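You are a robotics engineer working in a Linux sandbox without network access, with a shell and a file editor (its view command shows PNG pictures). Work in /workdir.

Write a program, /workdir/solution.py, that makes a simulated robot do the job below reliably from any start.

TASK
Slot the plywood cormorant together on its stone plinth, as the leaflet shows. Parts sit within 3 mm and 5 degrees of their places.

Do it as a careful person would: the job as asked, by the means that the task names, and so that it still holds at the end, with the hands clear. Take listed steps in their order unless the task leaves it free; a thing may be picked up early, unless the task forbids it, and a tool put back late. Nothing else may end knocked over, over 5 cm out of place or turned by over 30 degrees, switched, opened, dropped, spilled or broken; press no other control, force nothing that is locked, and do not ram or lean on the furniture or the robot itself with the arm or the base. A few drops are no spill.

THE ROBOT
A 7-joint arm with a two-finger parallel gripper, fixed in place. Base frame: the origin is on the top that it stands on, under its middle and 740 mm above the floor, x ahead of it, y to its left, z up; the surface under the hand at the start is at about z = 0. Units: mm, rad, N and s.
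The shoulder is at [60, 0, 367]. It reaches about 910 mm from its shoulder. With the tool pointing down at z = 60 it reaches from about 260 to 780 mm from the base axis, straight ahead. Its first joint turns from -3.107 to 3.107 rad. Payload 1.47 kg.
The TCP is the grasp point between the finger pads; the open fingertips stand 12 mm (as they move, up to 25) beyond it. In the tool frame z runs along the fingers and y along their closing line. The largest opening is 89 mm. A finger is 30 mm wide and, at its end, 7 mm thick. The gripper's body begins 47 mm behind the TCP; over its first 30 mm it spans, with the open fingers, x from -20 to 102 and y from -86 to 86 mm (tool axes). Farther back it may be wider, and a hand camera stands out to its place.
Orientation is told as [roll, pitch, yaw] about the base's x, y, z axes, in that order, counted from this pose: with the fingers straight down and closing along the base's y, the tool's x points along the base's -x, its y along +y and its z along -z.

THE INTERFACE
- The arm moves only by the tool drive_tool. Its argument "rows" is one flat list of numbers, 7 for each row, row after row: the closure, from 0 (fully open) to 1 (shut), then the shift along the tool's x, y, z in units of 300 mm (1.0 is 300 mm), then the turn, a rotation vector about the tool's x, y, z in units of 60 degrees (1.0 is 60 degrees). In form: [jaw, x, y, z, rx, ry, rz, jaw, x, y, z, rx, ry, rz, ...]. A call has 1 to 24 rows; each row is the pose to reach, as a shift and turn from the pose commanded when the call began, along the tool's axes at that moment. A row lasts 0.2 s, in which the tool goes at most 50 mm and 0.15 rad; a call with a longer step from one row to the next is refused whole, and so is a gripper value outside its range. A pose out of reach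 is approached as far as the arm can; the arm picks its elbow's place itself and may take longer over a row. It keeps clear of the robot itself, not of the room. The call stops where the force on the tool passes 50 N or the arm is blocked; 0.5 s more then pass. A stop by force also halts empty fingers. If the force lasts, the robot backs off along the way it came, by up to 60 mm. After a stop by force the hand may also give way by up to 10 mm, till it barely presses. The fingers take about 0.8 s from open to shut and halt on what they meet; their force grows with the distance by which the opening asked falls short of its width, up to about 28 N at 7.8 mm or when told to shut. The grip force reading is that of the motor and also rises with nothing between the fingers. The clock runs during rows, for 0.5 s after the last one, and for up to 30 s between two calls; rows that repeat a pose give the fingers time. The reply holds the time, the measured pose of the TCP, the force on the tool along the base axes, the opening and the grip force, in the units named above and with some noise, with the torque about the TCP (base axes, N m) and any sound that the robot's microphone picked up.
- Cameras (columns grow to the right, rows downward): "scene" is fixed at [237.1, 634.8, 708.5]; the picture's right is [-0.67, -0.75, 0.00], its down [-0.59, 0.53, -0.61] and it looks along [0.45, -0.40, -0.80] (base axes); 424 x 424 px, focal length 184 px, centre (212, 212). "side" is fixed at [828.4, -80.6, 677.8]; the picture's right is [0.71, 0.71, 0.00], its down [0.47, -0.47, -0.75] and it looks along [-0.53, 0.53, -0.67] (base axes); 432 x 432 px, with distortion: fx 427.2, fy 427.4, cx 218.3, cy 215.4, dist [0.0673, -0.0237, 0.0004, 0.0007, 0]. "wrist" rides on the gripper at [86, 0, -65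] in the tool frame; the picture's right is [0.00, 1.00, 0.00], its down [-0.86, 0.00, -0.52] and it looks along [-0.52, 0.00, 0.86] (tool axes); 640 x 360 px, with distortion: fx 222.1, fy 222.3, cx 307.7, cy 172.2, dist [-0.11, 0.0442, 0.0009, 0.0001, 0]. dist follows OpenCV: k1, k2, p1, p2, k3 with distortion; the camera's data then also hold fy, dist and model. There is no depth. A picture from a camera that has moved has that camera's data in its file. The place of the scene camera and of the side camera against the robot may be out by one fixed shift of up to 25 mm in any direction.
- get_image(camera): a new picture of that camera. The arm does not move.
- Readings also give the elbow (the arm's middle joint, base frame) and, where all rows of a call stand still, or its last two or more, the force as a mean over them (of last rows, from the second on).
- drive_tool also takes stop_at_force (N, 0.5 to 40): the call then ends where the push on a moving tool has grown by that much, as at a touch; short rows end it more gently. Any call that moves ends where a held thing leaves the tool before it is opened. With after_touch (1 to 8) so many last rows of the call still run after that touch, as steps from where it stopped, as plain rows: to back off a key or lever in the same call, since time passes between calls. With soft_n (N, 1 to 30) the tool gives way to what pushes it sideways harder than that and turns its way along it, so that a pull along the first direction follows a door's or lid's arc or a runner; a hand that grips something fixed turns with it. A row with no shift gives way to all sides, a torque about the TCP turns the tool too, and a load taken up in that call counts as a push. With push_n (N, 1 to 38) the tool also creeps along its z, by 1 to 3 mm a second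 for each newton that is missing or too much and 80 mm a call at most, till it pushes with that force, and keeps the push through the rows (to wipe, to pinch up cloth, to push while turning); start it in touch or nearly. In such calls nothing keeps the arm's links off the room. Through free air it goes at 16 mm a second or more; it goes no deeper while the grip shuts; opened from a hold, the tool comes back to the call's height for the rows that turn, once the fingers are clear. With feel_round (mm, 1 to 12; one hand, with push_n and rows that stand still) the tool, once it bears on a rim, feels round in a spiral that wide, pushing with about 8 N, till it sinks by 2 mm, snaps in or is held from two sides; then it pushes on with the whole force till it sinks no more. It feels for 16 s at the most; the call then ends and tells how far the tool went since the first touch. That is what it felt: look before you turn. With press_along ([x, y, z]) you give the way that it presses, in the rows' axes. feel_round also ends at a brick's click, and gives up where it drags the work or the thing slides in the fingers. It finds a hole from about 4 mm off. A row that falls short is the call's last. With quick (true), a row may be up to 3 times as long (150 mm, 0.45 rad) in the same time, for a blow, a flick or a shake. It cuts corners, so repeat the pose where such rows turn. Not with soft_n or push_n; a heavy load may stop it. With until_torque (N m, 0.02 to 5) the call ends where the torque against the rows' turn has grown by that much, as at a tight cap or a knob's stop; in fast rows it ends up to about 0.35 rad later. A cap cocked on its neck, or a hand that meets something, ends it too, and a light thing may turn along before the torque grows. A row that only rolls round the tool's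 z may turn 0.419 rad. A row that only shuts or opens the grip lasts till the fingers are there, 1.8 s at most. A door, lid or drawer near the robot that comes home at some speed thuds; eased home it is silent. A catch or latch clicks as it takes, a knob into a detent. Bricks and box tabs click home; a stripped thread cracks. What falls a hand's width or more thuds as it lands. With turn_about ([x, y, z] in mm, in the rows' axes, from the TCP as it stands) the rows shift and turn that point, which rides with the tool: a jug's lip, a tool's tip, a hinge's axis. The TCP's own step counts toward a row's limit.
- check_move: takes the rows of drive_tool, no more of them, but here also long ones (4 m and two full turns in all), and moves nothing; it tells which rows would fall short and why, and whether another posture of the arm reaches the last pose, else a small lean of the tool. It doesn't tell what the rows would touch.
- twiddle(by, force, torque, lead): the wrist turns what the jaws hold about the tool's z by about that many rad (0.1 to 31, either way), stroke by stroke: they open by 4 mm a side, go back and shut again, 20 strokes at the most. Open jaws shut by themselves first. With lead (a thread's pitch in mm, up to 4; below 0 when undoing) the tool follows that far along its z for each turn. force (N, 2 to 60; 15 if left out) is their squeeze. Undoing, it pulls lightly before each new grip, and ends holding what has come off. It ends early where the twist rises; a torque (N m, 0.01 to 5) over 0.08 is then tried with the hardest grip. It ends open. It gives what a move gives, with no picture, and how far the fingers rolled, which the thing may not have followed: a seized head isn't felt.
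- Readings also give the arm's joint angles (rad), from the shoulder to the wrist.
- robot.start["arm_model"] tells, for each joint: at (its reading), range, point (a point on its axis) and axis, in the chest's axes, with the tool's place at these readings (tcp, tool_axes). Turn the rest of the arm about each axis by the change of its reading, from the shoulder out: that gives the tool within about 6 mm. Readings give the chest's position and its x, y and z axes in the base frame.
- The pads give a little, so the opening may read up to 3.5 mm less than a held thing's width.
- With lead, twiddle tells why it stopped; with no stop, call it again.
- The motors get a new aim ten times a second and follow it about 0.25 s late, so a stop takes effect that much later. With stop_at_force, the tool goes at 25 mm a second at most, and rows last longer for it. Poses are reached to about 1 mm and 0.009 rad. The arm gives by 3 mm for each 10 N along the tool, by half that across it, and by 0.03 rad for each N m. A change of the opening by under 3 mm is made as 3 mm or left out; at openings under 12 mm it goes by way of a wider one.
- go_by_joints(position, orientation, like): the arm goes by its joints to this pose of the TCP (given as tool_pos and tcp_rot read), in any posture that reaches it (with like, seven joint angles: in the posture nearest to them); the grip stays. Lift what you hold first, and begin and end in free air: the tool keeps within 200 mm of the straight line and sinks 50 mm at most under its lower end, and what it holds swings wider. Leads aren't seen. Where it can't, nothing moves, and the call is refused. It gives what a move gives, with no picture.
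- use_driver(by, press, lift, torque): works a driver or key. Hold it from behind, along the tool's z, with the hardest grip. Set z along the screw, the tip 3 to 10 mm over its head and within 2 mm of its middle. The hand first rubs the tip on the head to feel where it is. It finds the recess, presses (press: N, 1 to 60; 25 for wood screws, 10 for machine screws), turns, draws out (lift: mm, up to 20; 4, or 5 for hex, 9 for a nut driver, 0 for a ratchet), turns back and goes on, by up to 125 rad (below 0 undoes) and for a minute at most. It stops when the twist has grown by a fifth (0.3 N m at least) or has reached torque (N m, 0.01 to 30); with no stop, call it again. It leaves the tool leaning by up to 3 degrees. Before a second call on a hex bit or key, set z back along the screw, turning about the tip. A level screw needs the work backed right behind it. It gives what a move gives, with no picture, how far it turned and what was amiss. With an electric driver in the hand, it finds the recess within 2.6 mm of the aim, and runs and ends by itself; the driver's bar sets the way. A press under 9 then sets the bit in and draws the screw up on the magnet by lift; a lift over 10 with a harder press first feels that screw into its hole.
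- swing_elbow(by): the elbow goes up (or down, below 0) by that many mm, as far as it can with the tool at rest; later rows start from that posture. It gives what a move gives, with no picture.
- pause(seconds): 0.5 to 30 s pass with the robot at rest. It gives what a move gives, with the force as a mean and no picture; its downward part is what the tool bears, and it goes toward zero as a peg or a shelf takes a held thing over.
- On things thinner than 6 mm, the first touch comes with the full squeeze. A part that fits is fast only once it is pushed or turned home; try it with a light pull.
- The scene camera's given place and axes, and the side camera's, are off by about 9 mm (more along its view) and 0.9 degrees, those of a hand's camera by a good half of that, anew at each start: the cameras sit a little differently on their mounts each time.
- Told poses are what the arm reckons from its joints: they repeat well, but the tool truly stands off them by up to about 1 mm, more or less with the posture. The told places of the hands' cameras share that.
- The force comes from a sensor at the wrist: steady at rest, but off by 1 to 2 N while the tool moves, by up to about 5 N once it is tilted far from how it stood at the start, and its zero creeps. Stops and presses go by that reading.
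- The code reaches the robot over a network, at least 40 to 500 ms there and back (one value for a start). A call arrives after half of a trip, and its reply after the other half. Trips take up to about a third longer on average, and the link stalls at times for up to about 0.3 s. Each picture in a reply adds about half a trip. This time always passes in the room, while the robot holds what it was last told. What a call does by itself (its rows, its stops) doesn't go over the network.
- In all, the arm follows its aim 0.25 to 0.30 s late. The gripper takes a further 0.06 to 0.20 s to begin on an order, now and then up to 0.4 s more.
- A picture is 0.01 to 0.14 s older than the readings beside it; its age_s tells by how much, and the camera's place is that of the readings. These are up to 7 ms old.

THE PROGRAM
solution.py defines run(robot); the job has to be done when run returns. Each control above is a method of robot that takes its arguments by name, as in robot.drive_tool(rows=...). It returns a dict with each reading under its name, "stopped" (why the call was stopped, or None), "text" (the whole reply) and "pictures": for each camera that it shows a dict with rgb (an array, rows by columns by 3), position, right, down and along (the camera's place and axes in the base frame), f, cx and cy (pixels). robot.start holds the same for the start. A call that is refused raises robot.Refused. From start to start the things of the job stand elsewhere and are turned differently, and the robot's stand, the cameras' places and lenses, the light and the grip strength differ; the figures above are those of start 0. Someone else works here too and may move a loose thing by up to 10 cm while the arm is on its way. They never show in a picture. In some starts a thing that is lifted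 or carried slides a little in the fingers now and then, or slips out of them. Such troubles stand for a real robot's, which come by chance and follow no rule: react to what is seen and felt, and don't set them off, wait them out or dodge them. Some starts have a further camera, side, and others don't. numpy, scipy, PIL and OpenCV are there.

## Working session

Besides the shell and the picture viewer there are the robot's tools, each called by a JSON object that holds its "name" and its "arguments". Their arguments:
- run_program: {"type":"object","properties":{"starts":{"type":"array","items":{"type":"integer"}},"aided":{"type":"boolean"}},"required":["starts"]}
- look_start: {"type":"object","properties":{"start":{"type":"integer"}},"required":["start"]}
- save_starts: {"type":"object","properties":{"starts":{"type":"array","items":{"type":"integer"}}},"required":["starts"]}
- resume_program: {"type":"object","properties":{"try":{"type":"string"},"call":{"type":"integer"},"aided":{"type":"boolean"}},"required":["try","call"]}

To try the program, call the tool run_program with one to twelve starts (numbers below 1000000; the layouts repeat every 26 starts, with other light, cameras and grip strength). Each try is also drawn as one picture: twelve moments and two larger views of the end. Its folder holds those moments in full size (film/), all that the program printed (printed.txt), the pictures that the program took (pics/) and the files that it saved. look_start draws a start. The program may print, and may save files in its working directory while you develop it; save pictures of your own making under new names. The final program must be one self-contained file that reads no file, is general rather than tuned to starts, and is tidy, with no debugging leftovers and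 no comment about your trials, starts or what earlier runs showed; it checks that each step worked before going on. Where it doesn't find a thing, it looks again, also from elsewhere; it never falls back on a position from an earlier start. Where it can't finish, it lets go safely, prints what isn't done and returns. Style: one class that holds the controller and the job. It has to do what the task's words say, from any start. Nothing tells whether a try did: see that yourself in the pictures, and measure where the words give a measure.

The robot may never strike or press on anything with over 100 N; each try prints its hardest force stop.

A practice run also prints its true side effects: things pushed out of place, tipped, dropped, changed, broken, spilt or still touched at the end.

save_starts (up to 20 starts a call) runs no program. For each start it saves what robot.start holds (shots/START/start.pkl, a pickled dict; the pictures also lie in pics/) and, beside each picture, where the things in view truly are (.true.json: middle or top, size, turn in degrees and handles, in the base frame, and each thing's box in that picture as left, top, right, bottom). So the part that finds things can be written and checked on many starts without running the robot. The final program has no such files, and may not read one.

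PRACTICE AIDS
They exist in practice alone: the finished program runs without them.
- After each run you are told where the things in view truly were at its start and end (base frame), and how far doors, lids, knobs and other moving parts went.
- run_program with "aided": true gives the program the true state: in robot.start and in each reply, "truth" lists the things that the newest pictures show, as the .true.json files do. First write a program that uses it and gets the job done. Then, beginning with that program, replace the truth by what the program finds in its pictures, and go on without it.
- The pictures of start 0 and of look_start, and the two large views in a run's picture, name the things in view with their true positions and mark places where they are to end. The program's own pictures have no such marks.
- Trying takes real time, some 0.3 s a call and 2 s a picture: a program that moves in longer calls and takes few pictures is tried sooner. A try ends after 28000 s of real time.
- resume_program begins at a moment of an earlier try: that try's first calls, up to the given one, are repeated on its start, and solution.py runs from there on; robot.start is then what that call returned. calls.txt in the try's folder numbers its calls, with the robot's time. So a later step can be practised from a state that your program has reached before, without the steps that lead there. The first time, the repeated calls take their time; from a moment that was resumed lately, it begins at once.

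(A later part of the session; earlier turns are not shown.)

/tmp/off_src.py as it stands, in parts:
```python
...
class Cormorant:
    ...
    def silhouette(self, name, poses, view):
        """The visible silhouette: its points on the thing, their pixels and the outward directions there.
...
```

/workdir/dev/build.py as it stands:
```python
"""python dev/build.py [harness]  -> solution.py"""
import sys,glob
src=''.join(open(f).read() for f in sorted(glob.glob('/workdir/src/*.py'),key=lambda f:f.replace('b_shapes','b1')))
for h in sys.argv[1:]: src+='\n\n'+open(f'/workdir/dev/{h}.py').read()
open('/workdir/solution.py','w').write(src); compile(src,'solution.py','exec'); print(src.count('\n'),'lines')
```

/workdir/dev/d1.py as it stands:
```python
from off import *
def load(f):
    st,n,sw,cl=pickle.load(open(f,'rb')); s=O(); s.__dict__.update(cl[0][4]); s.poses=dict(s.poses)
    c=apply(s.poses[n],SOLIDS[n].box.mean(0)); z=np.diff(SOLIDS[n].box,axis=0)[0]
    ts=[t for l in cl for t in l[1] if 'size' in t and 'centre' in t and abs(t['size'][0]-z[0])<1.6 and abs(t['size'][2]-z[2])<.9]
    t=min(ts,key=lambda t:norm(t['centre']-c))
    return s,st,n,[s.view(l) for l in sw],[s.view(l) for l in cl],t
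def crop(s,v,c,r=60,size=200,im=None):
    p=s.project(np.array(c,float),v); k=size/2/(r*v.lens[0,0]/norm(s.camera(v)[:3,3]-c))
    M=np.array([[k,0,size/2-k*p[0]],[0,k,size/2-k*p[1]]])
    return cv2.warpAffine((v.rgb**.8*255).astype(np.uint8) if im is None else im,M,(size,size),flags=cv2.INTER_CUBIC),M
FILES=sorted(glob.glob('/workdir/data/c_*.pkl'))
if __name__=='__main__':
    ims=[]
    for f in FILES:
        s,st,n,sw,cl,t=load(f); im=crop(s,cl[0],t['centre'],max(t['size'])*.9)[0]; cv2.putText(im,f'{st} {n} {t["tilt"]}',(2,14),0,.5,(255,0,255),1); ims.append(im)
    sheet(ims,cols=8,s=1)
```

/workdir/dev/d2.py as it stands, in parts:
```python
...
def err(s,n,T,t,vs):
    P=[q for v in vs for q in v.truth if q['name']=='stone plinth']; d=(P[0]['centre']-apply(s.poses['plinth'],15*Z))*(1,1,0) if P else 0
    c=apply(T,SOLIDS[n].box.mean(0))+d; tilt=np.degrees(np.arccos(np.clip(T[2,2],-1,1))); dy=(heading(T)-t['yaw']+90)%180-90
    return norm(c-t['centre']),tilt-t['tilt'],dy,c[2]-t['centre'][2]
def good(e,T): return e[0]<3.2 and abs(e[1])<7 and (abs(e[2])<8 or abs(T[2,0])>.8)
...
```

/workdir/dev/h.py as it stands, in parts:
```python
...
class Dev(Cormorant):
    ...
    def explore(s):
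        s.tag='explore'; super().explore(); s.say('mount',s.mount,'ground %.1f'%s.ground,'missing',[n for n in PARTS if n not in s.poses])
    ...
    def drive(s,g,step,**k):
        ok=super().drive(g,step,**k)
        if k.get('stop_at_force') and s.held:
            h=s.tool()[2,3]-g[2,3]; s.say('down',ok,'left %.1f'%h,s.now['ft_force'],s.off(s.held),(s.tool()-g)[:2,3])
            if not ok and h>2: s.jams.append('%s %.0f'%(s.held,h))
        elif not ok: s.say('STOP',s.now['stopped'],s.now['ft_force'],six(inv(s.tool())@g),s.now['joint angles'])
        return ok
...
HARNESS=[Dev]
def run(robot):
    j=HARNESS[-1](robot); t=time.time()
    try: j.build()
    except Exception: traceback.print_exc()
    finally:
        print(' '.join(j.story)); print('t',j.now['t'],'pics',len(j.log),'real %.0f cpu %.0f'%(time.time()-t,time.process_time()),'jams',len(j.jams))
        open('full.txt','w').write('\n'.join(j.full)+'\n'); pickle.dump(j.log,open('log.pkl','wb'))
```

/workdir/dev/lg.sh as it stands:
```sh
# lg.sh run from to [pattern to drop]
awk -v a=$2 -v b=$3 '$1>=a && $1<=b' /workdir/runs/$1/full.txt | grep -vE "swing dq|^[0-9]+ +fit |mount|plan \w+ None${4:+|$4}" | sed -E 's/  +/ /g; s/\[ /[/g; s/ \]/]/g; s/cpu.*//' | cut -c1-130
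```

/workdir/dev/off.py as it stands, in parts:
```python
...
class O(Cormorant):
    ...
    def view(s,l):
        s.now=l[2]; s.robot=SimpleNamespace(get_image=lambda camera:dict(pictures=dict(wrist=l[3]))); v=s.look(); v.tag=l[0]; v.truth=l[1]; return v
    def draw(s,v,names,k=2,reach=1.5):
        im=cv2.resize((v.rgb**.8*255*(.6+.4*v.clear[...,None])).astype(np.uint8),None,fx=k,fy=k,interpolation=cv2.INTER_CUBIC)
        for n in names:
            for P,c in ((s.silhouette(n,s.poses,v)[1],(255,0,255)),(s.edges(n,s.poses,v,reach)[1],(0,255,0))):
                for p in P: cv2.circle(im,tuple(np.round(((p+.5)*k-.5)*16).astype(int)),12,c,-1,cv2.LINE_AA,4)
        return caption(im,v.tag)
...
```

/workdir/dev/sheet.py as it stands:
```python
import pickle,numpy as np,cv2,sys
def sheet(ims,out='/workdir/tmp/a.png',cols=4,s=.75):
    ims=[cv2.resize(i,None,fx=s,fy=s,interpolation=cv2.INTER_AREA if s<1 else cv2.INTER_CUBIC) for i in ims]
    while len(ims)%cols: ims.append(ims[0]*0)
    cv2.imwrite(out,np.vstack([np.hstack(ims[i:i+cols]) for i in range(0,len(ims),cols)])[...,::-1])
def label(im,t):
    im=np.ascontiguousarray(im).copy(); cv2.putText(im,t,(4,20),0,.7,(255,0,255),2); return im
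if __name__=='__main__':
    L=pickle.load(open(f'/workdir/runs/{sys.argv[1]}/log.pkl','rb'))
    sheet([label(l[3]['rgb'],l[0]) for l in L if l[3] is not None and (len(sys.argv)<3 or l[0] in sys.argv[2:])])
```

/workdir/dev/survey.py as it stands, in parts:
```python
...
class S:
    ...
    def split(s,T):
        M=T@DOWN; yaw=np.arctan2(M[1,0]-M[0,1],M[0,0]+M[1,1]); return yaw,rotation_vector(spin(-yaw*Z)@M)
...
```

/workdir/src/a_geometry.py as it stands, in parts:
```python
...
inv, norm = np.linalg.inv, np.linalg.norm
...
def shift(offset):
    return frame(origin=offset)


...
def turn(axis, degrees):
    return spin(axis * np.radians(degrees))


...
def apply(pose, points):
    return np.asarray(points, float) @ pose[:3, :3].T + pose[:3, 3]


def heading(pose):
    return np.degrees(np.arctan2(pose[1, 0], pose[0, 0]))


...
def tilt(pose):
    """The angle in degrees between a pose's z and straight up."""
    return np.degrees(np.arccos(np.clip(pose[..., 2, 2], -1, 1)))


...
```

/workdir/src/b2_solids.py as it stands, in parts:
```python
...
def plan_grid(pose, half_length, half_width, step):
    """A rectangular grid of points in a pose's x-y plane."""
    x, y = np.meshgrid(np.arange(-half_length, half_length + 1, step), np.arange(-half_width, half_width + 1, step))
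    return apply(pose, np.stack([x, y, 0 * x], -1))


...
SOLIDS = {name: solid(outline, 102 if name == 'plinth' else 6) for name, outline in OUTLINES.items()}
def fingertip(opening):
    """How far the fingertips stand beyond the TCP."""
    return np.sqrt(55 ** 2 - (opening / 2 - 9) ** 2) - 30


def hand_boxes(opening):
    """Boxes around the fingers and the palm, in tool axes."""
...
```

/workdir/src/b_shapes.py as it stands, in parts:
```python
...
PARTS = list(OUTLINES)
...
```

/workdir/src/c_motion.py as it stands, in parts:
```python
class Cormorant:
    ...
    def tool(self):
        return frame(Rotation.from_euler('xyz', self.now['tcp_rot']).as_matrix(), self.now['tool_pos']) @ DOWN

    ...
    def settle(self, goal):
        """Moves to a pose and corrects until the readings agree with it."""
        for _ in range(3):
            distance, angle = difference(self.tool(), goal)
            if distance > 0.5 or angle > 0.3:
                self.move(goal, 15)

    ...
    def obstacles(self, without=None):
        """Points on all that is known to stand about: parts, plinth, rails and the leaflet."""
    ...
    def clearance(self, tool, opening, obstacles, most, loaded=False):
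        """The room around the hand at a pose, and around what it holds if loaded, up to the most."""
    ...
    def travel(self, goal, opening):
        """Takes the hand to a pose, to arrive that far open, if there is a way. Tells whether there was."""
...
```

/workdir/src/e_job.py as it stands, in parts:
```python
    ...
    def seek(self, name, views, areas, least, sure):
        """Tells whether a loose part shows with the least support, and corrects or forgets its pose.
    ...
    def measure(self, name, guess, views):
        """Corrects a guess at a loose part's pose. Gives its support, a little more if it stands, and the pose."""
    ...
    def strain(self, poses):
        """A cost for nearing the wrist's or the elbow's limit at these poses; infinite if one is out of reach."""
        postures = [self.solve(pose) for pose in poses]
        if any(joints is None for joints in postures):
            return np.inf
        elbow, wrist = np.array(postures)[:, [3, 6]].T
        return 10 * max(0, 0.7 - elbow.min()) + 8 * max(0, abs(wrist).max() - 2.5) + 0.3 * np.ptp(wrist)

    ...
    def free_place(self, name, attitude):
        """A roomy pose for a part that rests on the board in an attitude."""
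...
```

```bash
cd /workdir; bash dev/lg.sh 017_start2 0 1900 "down|grip|survey|plan|picked|INSPECT"; bash dev/lg.sh 017_start0 480 900 "survey|plan|down|grip"
```

```text
70 located wave [-0.7 -0.8 0.] tilt 0 est tilt 0 lean 0 [240.7 -108.2 13.4]
88 DROP wave 0.58 [477.3 427.3 109.3]
88 SETBACK DROP wave
136 located wave [-0.7 -0.3 0.5] tilt 90 est tilt 90 lean 86 [88.5 -119. 9.3]
136 TRANSFER wave edge>rack90 tilts 53.86578879375163 42.313251214590025 open 48.38702550360499
226 located wave [1. -1.6 -0.2] tilt 90 est tilt 90 lean 0 [239.5 -107.5 76.]
226 TRANSFER wave edge>board90 tilts 28.806476086224478 28.806476086224478 open 37.013885033006055
308 located wave [0.4 -1.3 0.4] tilt 90 est tilt 90 lean 0 [-51.1 59.2 75.3]
367 located body [0. -0. -0.2] tilt 0 est tilt 0 lean 0 [99.7 116.7 75.7]
412 located white [0.3 -1. -0.5] tilt 0 est tilt 0 lean 0 [-300.2 -107.9 21.4]
465 located yellow [-0.2 0.3 0.] tilt 0 est tilt 0 lean 0 [-195.2 42.1 24.3]
482 DROP yellow 0.03 [340.4 175.5 178.2]
482 SETBACK DROP yellow
531 located yellow [0. 0.5 0.3] tilt 104 est tilt 104 lean 76 [-195. 14.1 10.]
531 TRANSFER yellow edge>board90 tilts 11.34571850589802 25.0 open 71.84884147105674
603 located yellow [0.1 0.2 0.3] tilt 90 est tilt 90 lean 90 [-20.1 88.4 3.2]
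603 TRANSFER yellow edge>rack90 tilts 50.25906162997671 44.61111858768555 open 57.54046460203984
671 located yellow [0.3 0.3 0.7] tilt 168 est tilt 168 lean 0 [-262.1 -108. 27.4]
671 TRANSFER yellow face>rack90 tilts 40.28791943725227 38.07911972994958 open 20.0
770 located yellow [0.5 0.2 0.5] tilt 168 est tilt 168 lean 0 [-259.9 -107.9 27.3]
770 TRANSFER yellow face>rack90 tilts 39.863538905353664 38.07911972994958 open 20.0
842 located yellow [0.4 0.1 0.3] tilt 168 est tilt 168 lean 0 [-261. -107.8 27.]
842 TRANSFER yellow face>rack90 tilts 40.01140152171541 38.07911972994958 open 20.0
918 located yellow [0.1 0.5 0.4] tilt 168 est tilt 169 lean 0 [-260.3 -108.2 27.1]
918 TRANSFER yellow face>rack90 tilts 40.466473163434046 38.07911972994958 open 20.0
991 located yellow [-0.2 -0.1 0.5] tilt 168 est tilt 168 lean 0 [-261.2 -108.8 27.2]
991 TRANSFER yellow face>rack90 tilts 48.04099650052302 30.24132226022172 open 20.0
1058 located yellow [0.5 -0.6 0.4] tilt 150 est tilt 150 lean 0 [-240.4 -108.3 28.]
1058 TRANSFER yellow face>rack60 tilts 52.17935068810887 37.405173823606106 open 20.0
1125 located yellow [-0.1 -0.7 -0.8] tilt 61 est tilt 60 lean 0 [-299.3 -108.4 29.5]
1184 located orange [-0.5 -0.1 0.] tilt 0 est tilt 0 lean 0 [-300.1 -32.7 25.9]
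1252 located red [0.1 0.1 0.] tilt 0 est tilt 0 lean 0 [-195.6 -32.9 22.4]
1301 located brown [0.5 -0.2 0.5] tilt 0 est tilt 0 lean 0 [-191.3 -107.9 18.6]
1348 located tail [-1.5 -0.1 0.] tilt 0 est tilt 0 lean 0 [-300.7 42. 27.7]
1367 DROP tail 0.55 [407.8 211.2 176.3]
1367 SETBACK DROP tail
1422 located tail [-0.3 -0.1 1.] tilt 95 est tilt 95 lean 74 [-164.9 -10.4 10.9]
1422 TRANSFER tail edge>board90 tilts 13.660499505109414 25.0 open 64.65164936215726
1477 located tail [0.2 0.1 0.5] tilt 90 est tilt 90 lean 89 [-22.5 90.7 2.9]
1477 TRANSFER tail edge>board90 tilts 1.0678208568749312 0.0 open 60.03617004729353
1540 located tail [0.1 -0.1 -0.] tilt 90 est tilt 90 lean 89 [-61.7 89.7 3.]
1540 TRANSFER tail edge>rack0 tilts 49.91280580912428 46.47100833411449 open 60.03617004729353
1639 SETBACK the tail part does not go in
1678 located tail [-3.3 0.4 4.7] tilt 71 est tilt 40 lean 0 [-213.1 -107.6 21.9]
1790 SETBACK the tail part does not go in
1820 located tail [-1.3 0. 4.] tilt 117 est tilt 0 lean 0 [93.9 116.9 27.7]
516 SETBACK the white part does not go in
516 stopped stopped in row 16: the held thing left the tool; the commanded pose is now the m
520 SETBACK the white part slipped out of the fingers
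560 located white [-0.7 1.1 -0.5] tilt 0 est tilt 0 lean 0 [1.1 88.1 21.4]
583 picked white 6.1 [-0.4 -0.1 0.3] tilt 0
613 INSPECT white True [-0.9 -1.7 -0.] tilt 0
625 located yellow [-1.5 1. 0.] tilt 0 est tilt 0 lean 0 [-194.5 41.5 24.3]
643 picked yellow 6.1 [-1. 0.8 0.5] tilt 0
647 DROP yellow 0.52 [395.5 296.5 204.4]
647 SETBACK DROP yellow
692 located yellow [-0.6 1. 1.1] tilt 126 est tilt 126 lean 54 [-119.9 -43.5 18.8]
692 TRANSFER yellow edge>rack60 tilts 54.8577373982465 56.80037563107962 open 57.54046460203984
722 SETBACK the fingers missed the yellow part
748 located yellow [0.7 0.1 1.2] tilt 90 est tilt 90 lean 90 [-128.9 -26.3 3.1]
748 TRANSFER yellow edge>board90 tilts 24.871251926586268 25.0 open 71.1801040632059
794 picked yellow 60.1 [-0.9 0.1 1.6] tilt 90
831 located yellow [-1.4 -0.2 -0.4] tilt 90 est tilt 90 lean 90 [-56.2 78.1 3.2]
831 TRANSFER yellow edge>rack60 tilts 50.023828209281646 55.25780421720694 open 55.255717668265696
855 stopped stopped in row 6: the held thing left the tool; the commanded pose is now the me
857 SETBACK the yellow part slipped out of the fingers
879 SETBACK the sculpture was not found
898 SETBACK the sculpture was not found
```

```bash
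cd /workdir/dev; export OMP_NUM_THREADS=1; cat > ex.py <<'E'
"""Extracts each group of close looks at a handled part from the logs: data/l_<run>_<n>.pkl"""
from off import *
import itertools
for f in sorted(glob.glob(f'/workdir/runs/{sys.argv[1]}_*/log.pkl')):
    L=pickle.load(open(f,'rb')); run=f.split('/')[-2]; seen=[]
    for tag,g in itertools.groupby(enumerate(L),key=lambda e:e[1][0]):
        g=list(g)
        if tag.startswith('loc_') and len(g)>2:
            n=tag[4:]; ls=[l for i,l in g if l[4]['held'] is None][:6]; st=ls[0][4]
            if n not in st['poses']: continue
            c=apply(st['poses'][n],SOLIDS[n].box.mean(0)); z=np.diff(SOLIDS[n].box,axis=0)[0]
            ts=[t for l in ls for t in l[1] if 'size' in t and 'centre' in t and abs(t['size'][0]-z[0])<1.6 and abs(t['size'][2]-z[2])<.9]
            if not ts: continue
            t=min(ts,key=lambda t:norm(t['centre']-c)); key=(n,round(t['tilt']/8),*np.round(np.array(t['centre'])/12))
            if key in seen: continue
            seen.append(key); pickle.dump((run[9:],n,[],ls),open(f'/workdir/data/l_{run[:3]}_{run[9:]}_{g[0][0]}_{n}.pkl','wb'))
E
python ex.py 017; ls ../data/l_* | wc -l; df -h /workdir | tail -1
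cat > d4.py <<'E'
from d2 import *
R={}
for f in sorted(glob.glob('/workdir/data/l_*.pkl'))[int(sys.argv[1])::2]:
    s,st,n,sw,cl,t=load(f); t0=time.time(); s.decoys=[]; s.sups=[]
    ok=s.seek(n,cl,[plan_grid(shift(apply(s.poses[n],SOLIDS[n].centre)),90,90,4)],.4,1); e=err(s,n,s.poses[n],t,cl) if ok else (999,0,0,0)
    R[f]=s.poses[n] if ok and good(e,s.poses[n]) else None
    if R[f] is None or abs(e[1])>4: print(f[16:-4],t['tilt'],len(cl),'%.0fs'%(time.time()-t0),np.array(e).round(),np.sort(s.sups)[::-1][:4],flush=True)
pickle.dump(R,open(f'/workdir/data/lposes{sys.argv[1]}.pkl','wb'))
E
time (timeout 550 python d4.py 0 & timeout 550 python d4.py 1; wait)
```

```text
74
/dev/vda        252G  5.8G   76G   8% /
017_1_153_brown 44 4 5s [ 1. -4.  0. -0.] [0.91 0.87 0.87 0.13]
017_2_170_tail 71 6 4s [  6. -31.  -0.  -2.] [0.66 0.31 0.2 ]
017_2_185_tail 117 3 5s [   5. -117.   -2.   -5.] [0.63 0.63 0.36 0.28]
017_6_85_brown 167 5 10s [   1. -159.    1.   -0.] [0.71 0.7  0.65 0.31]
017_9_70_white 54 6 11s [  4. -54.  -1.  -3.] [0.89 0.89 0.87 0.13]
017_9_90_white 54 6 12s [  4. -54.  -1.  -3.] [0.78 0.78 0.78 0.2 ]
real	4m12.205s
user	7m23.966s
sys	0m24.001s
```

```bash
cd /workdir/dev; export OMP_NUM_THREADS=1; cat > d3.py <<'E'
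from d2 import *
ims=[]
for c in ('017_2_170_tail','017_2_185_tail','017_6_85_brown','017_9_70_white','017_9_90_white'):
    s,st,n,sw,cl,t=load(f'/workdir/data/l_{c}.pkl'); s.decoys=[]; s.sups=[]
    for v in cl[:6]: ims.append(crop(s,v,t['centre'],max(t['size'])*.8,190)[0])
    while len(ims)%6: ims.append(ims[-1]*0)
    s.seek(n,cl,[plan_grid(shift(apply(s.poses[n],SOLIDS[n].centre)),90,90,4)],.4,1); P=s.poses.pop(n); C=shift(SOLIDS[n].centre); out=[]
    for r in range(0,360,20):
        sup,p=s.measure(n,P@C@turn(Y,r)@inv(C),cl); out.append('%.0f:%.2f'%(tilt(p),sup))
    print(c,*out)
sheet(ims,cols=6,s=1)
E
python d3.py
```

```text
017_2_170_tail 40:0.66 37:0.62 17:0.28 18:0.16 70:0.67 72:0.96 72:0.96 82:0.38 111:0.23 140:0.21 171:0.21 178:0.35 151:0.45 150:0.44 132:0.36 99:0.16 80:0.10 42:0.65
017_2_185_tail 0:0.63 11:0.56 36:0.30 59:0.29 80:0.35 116:0.79 117:0.78 117:0.81 158:0.21 167:0.28 153:0.37 131:0.44 124:0.43 106:0.46 105:0.42 62:0.35 34:0.38 4:0.44
017_6_85_brown 0:0.71 27:0.64 41:0.64 54:0.54 77:0.47 117:0.40 128:0.40 150:0.39 168:0.74 167:0.72 166:0.72 144:0.51 117:0.38 91:0.45 70:0.48 47:0.56 28:0.57 0:0.72
017_9_70_white 0:0.89 19:0.78 36:0.81 46:0.79 79:0.79 98:0.78 122:0.80 138:0.75 159:0.64 179:0.62 156:0.60 141:0.66 121:0.65 90:0.76 74:0.82 52:0.86 51:0.86 18:0.78
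017_9_90_white 0:0.78 18:0.69 37:0.69 43:0.67 78:0.67 95:0.66 116:0.62 138:0.57 169:0.54 180:0.53 165:0.53 132:0.58 110:0.65 92:0.69 71:0.68 52:0.74 51:0.72 17:0.68
```

View /workdir/tmp/a.png

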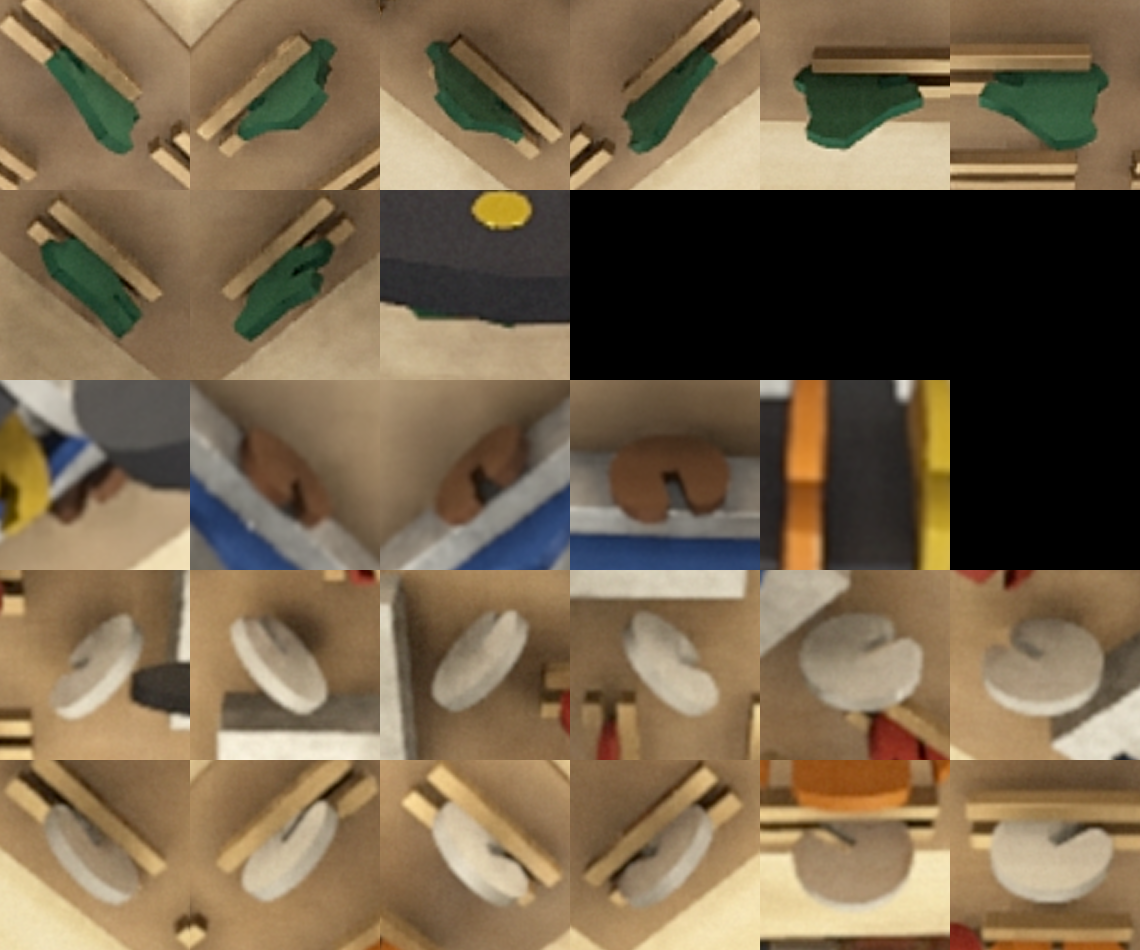

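```bash
cd /workdir; for r in 0 1 2 4 6 9; do awk '/TRANSFER/{t=$3" "$4" "int($6)">"int($7); e=($4 ~ /edge>rack/); n=0} /located|SETBACK/{ if(e&&n) print "   ",d; if(n) e=0; d=""} e&&/ grip /{ if(n++==0){ sub(/^[0-9]+ grip/,""); sub(/slide.*/,""); gsub(/ +/," "); printf "%s %s",t,$0} } e&&n&&/ down /{d=d" "int($5+.5)}' runs/017_start$r/full.txt; done | cut -c1-170
```

```text
white edge>rack30 49>40  [-0.8 1.7 -2.5] tilt 29 -> [-0.8 1.7 -2.5] tilt 29      14 13 3 3
wave edge>rack90 53>40  [-1.2 -1.4 2.7] tilt 89 -> [0.3 1.1 1. ] tilt 89      11 11 10 10 9 9 13 12 11 11 11 11 0
brown edge>rack90 39>40  [-1.4 -0.8 1.8] tilt 94 -> [-0.6 1.4 1.3] tilt 94      12 11 11 11 9 9 13 13 11 11 11 11
tail edge>rack0 37>37  [ 3. -1.7 -0.3] tilt 0 -> [ 1.4 -2. -0. ] tilt 0      11 11 11 11 11 11 11 11 11 11 11 11 12 12 11 11
tail edge>rack0 49>46  [ 3.4 0.2 -2.6] tilt 0 -> [ 0.9 -2.1 -1.1] tilt 0      0
wing1 edge>rack0 49>55  [ 7.3 -1.6 -8.3] tilt 18 -> [ 7.3 -1.6 -8.3] tilt 18     
wing1 edge>rack0 55>53  [ 7.3 -2.8 -10.7] tilt 19 -> [ 7.3 -2.8 -10.7] tilt 19     
wing1 edge>rack0 50>64  [ 0.9 0.4 -3.9] tilt 6 -> [ 2. -1.2 -0.6] tilt 6      1
wing1 edge>rack0 49>47  [-2.6 -0.5 -0.8] tilt 1 -> [-1.7 0.5 -0.2] tilt 1      10 10 9 9 9 9 8 1
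wave edge>rack90 53>42  [-1.9 -2.1 -0.2] tilt 92 -> [ 1. -2.9 -0.5] tilt 92      11 1
yellow edge>rack90 50>44  [ 0.2 -0.7 1.3] tilt 90 -> [-0.4 1.1 1.1] tilt 90      0
tail edge>rack0 49>46  [-1.9 1.4 0.3] tilt 1 -> [-1.2 -0.4 -1. ] tilt 1      6 6 6 5 5 5 6 6 6 6 6 6 6 5 5 5
wave edge>rack90 31>58  [ 1.4 -3.6 2.8] tilt 88 -> [ 0.5 -2.5 0.8] tilt 88      0
brown edge>rack0 28>28  [-0.7 -0.8 -0.1] tilt 167 -> [-0.7 -0.8 -0.1] tilt 167      10 10 2
body edge>rack0 33>35  [-1. 2.8 -1.5] tilt 1 -> [-2.1 -0.1 5.7] tilt 1      7 7 7 7 5 0
```

```bash
cd /workdir/dev; cat > tr.py <<'E'
import pickle,sys,numpy as np
L=pickle.load(open(f'/workdir/runs/{sys.argv[1]}/log.pkl','rb')); last=None
for i,l in enumerate(L):
    for t in l[1]:
        if sys.argv[2] in t['name'] and 'centre' in t:
            if last is None or np.linalg.norm(np.subtract(t['centre'],last))>2.5: print(i,l[0],'t %.0f'%l[2]['t'],np.round(t['centre']),t['tilt'],'prev',L[i-1][0],'%.0f'%L[i-1][2]['t']); last=t['centre']
E
python tr.py 017_start20 body; python tr.py 017_start0 body; sed -n '/^ *2[3-5][0-9] /p' ../runs/017_start20/calls.txt | cut -c1-100 | head -3; bash lg.sh 017_start20 440 482;  grep -E "^(4[4-9][0-9]|50[0-9]) " ../runs/017_start20/full.txt | grep -E "swing|fit (plinth|body)"| cut -c1-110
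```

```text
0 explore t 5 [235. 265.  95.] 0 prev survey 681
28 held_body t 206 [325. 410. 146.] 0 prev loc_body 187
29 insp_body t 221 [325. 410. 107.] 0 prev held_body 206
57 survey t 493 [321. 410. 109.] 4 prev loc_yellow 448
0 explore t 5 [265. 465.  95.] 0 prev survey 1067
18 held_body t 138 [411. 376. 145.] 0 prev loc_body 118
19 insp_body t 152 [410. 375. 107.] 0 prev held_body 138
82 held_yellow t 801 [410. 381. 109.] 5 prev loc_yellow 748
230 478.2 s drive_tool
231 479.9 s drive_tool
232 481.3 s drive_tool
448 located yellow [0.1 -0.9 -0.6] tilt 90 est tilt 90 lean 90 [128.3 17. 3.9]
448 plan yellow cost 24.6 rise 6.5 [-1.7 23.5 22.5 -79. 116.6 88.1] 
448 plan yellow cost 21.8 rise 0.0 [12.3 23.3 38.4 -56.2 -2.2 -70.3] 
448 plan yellow cost 24.6 rise 6.5 [-1.7 23.5 22.5 -79. 116.6 88.1] 
448 TRANSFER yellow edge>board90 tilts 31.87965212478673 32.0 open 69.6017191961085
478 down True left -0.6 [0.0, -0.1, 0.2] [-0.4 -0.4 -0.8] tilt 90 [-0.3 -0.3]
478 picked yellow 57.4 [-0.4 -0.4 -0.8] tilt 90
478 stopped stopped in row 5: the held thing left the tool; the commanded pose is now the me
480 SETBACK the yellow part slipped out of the fingers
443    swing dq 1.54 t 2.7 err 0.01 [0.6 0.2]
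446    swing dq 1.52 t 2.8 err 0.03 [0.3 0.3]
448    swing dq 0.73 t 1.8 err 0.01 [0.7 0.2]
468    swing dq 2.51 t 3.6 err 0.03 [0.6 0.1]
493    swing dq 5.26 t 6.7 err 0.07 [0.4 0.3]
496    swing dq 0.85 t 2.8 err 0.02 [1.  0.2]
501    swing dq 2.93 t 5.0 err 0.03 [0.5 0.2]
503    swing dq 0.91 t 2.2 err 0.07 [0.7 0.2]
503    fit plinth 4 [57, 58, 59, 60] [ 2.   0.1  1.9  0.   0.  -1.3] 0.34
503    fit plinth 4 [57, 58, 59, 60] [ 1.5  1.3  1.9  0.   0.  -1.2] 0.35
503    fit plinth 4 [57, 58, 59, 60] [ -0.6 -14.3   0.8   0.    0.   -0.7] 0.16
```

```bash
cd /workdir; cat > dev/probe.py <<'E'
class Probe(Dev):
    def build(s):
        s.explore()
        for k in PARTS[2:8]: pass
        P=s.free_place('brown',turn(X,90)); c=apply(P,SOLIDS['brown'].centre); c[2]=s.ground
        for op,tilts in ((60,(0,10,25,32,50,62,-25,-50)),(30,(0,25,50)),(85,(0,25))):
            out=[]
            for t in tilts:
                for yaw in heading(s.board)+np.array([90,-90,0,180,45,135,-45,-135]):
                    T=shift(c)@turn(Z,yaw)@turn(X,180)@turn(Y,t)@shift((15*np.sign(t),0,-fingertip(op)))
                    if s.clearance(shift(8*Z)@T,op,s.obstacles(),6)>5 and s.strain([T,shift(45*Z)@T])<6 and s.travel(shift(45*Z)@T,op): break
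                else: out.append(f'{t}:none'); continue
                s.settle(shift(5*Z)@T); s.drive(shift(-9*Z)@T,.4,stop_at_force=3)
                r=s.robot.pause(seconds=.5); B=hand_boxes(r['width'])
                lo=(B*s.tool()[2,:3]).min(1).sum(1)+s.tool()[2,3]-s.ground
                out.append('%d: %.1f f%.1f'%(t,lo[0],r['ft_force'][2])); s.drive(shift(45*Z)@T,10)
            print(op,out)
HARNESS.append(Probe)
E
python dev/build.py h probe
```

```text
1332 lines
```

{"name": "run_program", "arguments": {"starts": [0]}}

```text
start 0: the program ran to its end; ended at 221 s after 102 calls; force stops 0; side effects: none; picture: runs/018_start0/film.png
truly, at the start (base frame, mm): cormorant body section middle [265.0, 465.0, 95.0], turned 90.0 degrees; plywood rib middle [490.0, 175.0, 31.0], turned 90.0 degrees; plywood rib middle [415.0, 175.0, 37.0], turned 90.0 degrees; plywood rib middle [415.0, 70.0, 40.0], turned 90.0 degrees; plywood rib middle [340.0, 175.0, 38.0], turned 90.0 degrees; plywood rib middle [490.0, 70.0, 33.0], turned 90.0 degrees; tail fan middle [340.0, 70.0, 38.0], turned 90.0 degrees; plywood wing middle [415.0, 602.0, 58.0], turned 90.0 degrees; plywood wing middle [340.0, 612.0, 58.0], turned 90.0 degrees; plywood wave middle [490.0, 610.0, 30.0], turned 90.0 degrees; stone plinth middle [416.0, 370.0, 27.0], turned 90.0 degrees; sculpture board middle [380.0, 370.0, 12.0], turned 90.0 degrees
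truly, at the end (base frame, mm): cormorant body section middle [265.0, 465.0, 95.0], turned 90.0 degrees; plywood rib middle [490.0, 175.0, 31.0], turned 90.0 degrees; plywood rib middle [415.0, 175.0, 37.0], turned 90.0 degrees; plywood rib middle [415.0, 70.0, 40.0], turned 90.0 degrees; plywood rib middle [340.0, 175.0, 38.0], turned 90.0 degrees; plywood rib middle [490.0, 70.0, 33.0], turned 90.0 degrees; tail fan middle [340.0, 70.0, 38.0], turned 90.0 degrees; plywood wing middle [415.0, 602.0, 58.0], turned 90.0 degrees; plywood wing middle [340.0, 612.0, 58.0], turned 90.0 degrees; plywood wave middle [490.0, 610.0, 30.0], turned 90.0 degrees; sculpture board middle [380.0, 370.0, 12.0], turned 90.0 degrees; stone plinth middle [417.0, 370.0, 27.0], turned 90.0 degrees; cormorant leaflet middle [57.0, 368.0, 133.0], turned 108.0 degrees
60 ['0: 1.4 f0.0', '10: 1.0 f0.1', '25: 1.3 f0.4', '32: 1.6 f0.4', '50: 1.2 f0.4', '62:none', '-25: 1.3 f0.2', '-50:none']
30 ['0: 1.3 f-0.1', '25: 1.2 f0.4', '50: 1.5 f0.2']
85 ['0: 1.3 f-0.1', '25: 1.6 f0.3']

t 220.5 pics 11 real 242 cpu 30 jams 0
```

```bash
cd /workdir/dev; export OMP_NUM_THREADS=1; cat > ex2.py <<'E'
"""First picture of each carry with a face grip, with the true offset."""
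from off import *
import itertools
out=[]
for f in sorted(glob.glob('/workdir/runs/01[457]_*/log.pkl')):
    L=pickle.load(open(f,'rb'))
    for tag,g in itertools.groupby(L,key=lambda l:l[0]):
        l=next(g); st=l[4] if len(l)>4 else None
        if st and st['held'] and l[2]['width']<10:
            n=st['held']; T=st['poses'][n]; c=apply(T,SOLIDS[n].box.mean(0)); z=np.diff(SOLIDS[n].box,axis=0)[0]
            ts=[t for t in l[1] if 'size' in t and 'centre' in t and abs(t['size'][0]-z[0])<1.6 and abs(t['size'][2]-z[2])<.9]
            if ts:
                t=min(ts,key=lambda t:norm(t['centre']-c)); out.append((f[14:-8],n,T[:3,:3].T@(t['centre']-c),t['tilt']-tilt(T),l))
pickle.dump(out,open('/workdir/data/held.pkl','wb')); print(len(out))
E
python ex2.py; cat > d5.py <<'E'
from off import *
H=pickle.load(open('/workdir/data/held.pkl','rb')); ims=[]; seen={}
for run,n,d,dt,l in H:
    bad=abs(d[2])>3 or abs(dt)>6
    if abs(dt)>100 and run=='017_start2' and ('t',) in seen: continue
    if abs(dt)>100 and run=='017_start2': seen[('t',)]=1
    if not bad and n in seen or n=='wing2' and not bad: continue
    seen[n]=1; s=O(); s.__dict__.update(l[4]); v=s.view(l); im=s.draw(v,[n],1,8)[40:360,250:370].copy(); im=(v.rgb**.8*255).astype(np.uint8)[0:360,255:365].copy()
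    for p in s.silhouette(n,s.poses,v)[1]: cv2.circle(im,(int(p[0]-255),int(p[1])),0,(255,0,255),-1)
    cv2.putText(im,n,(2,12),0,.45,(0,255,255),1); cv2.putText(im,'%.0f,%.0f/%.0f'%(d[0],d[2],dt),(2,28),0,.45,(0,255,255),1); ims.append(im)
print(len(ims)); sheet(ims[:24],cols=12,s=1.1)
E
python d5.py
```

```text
162
22
```

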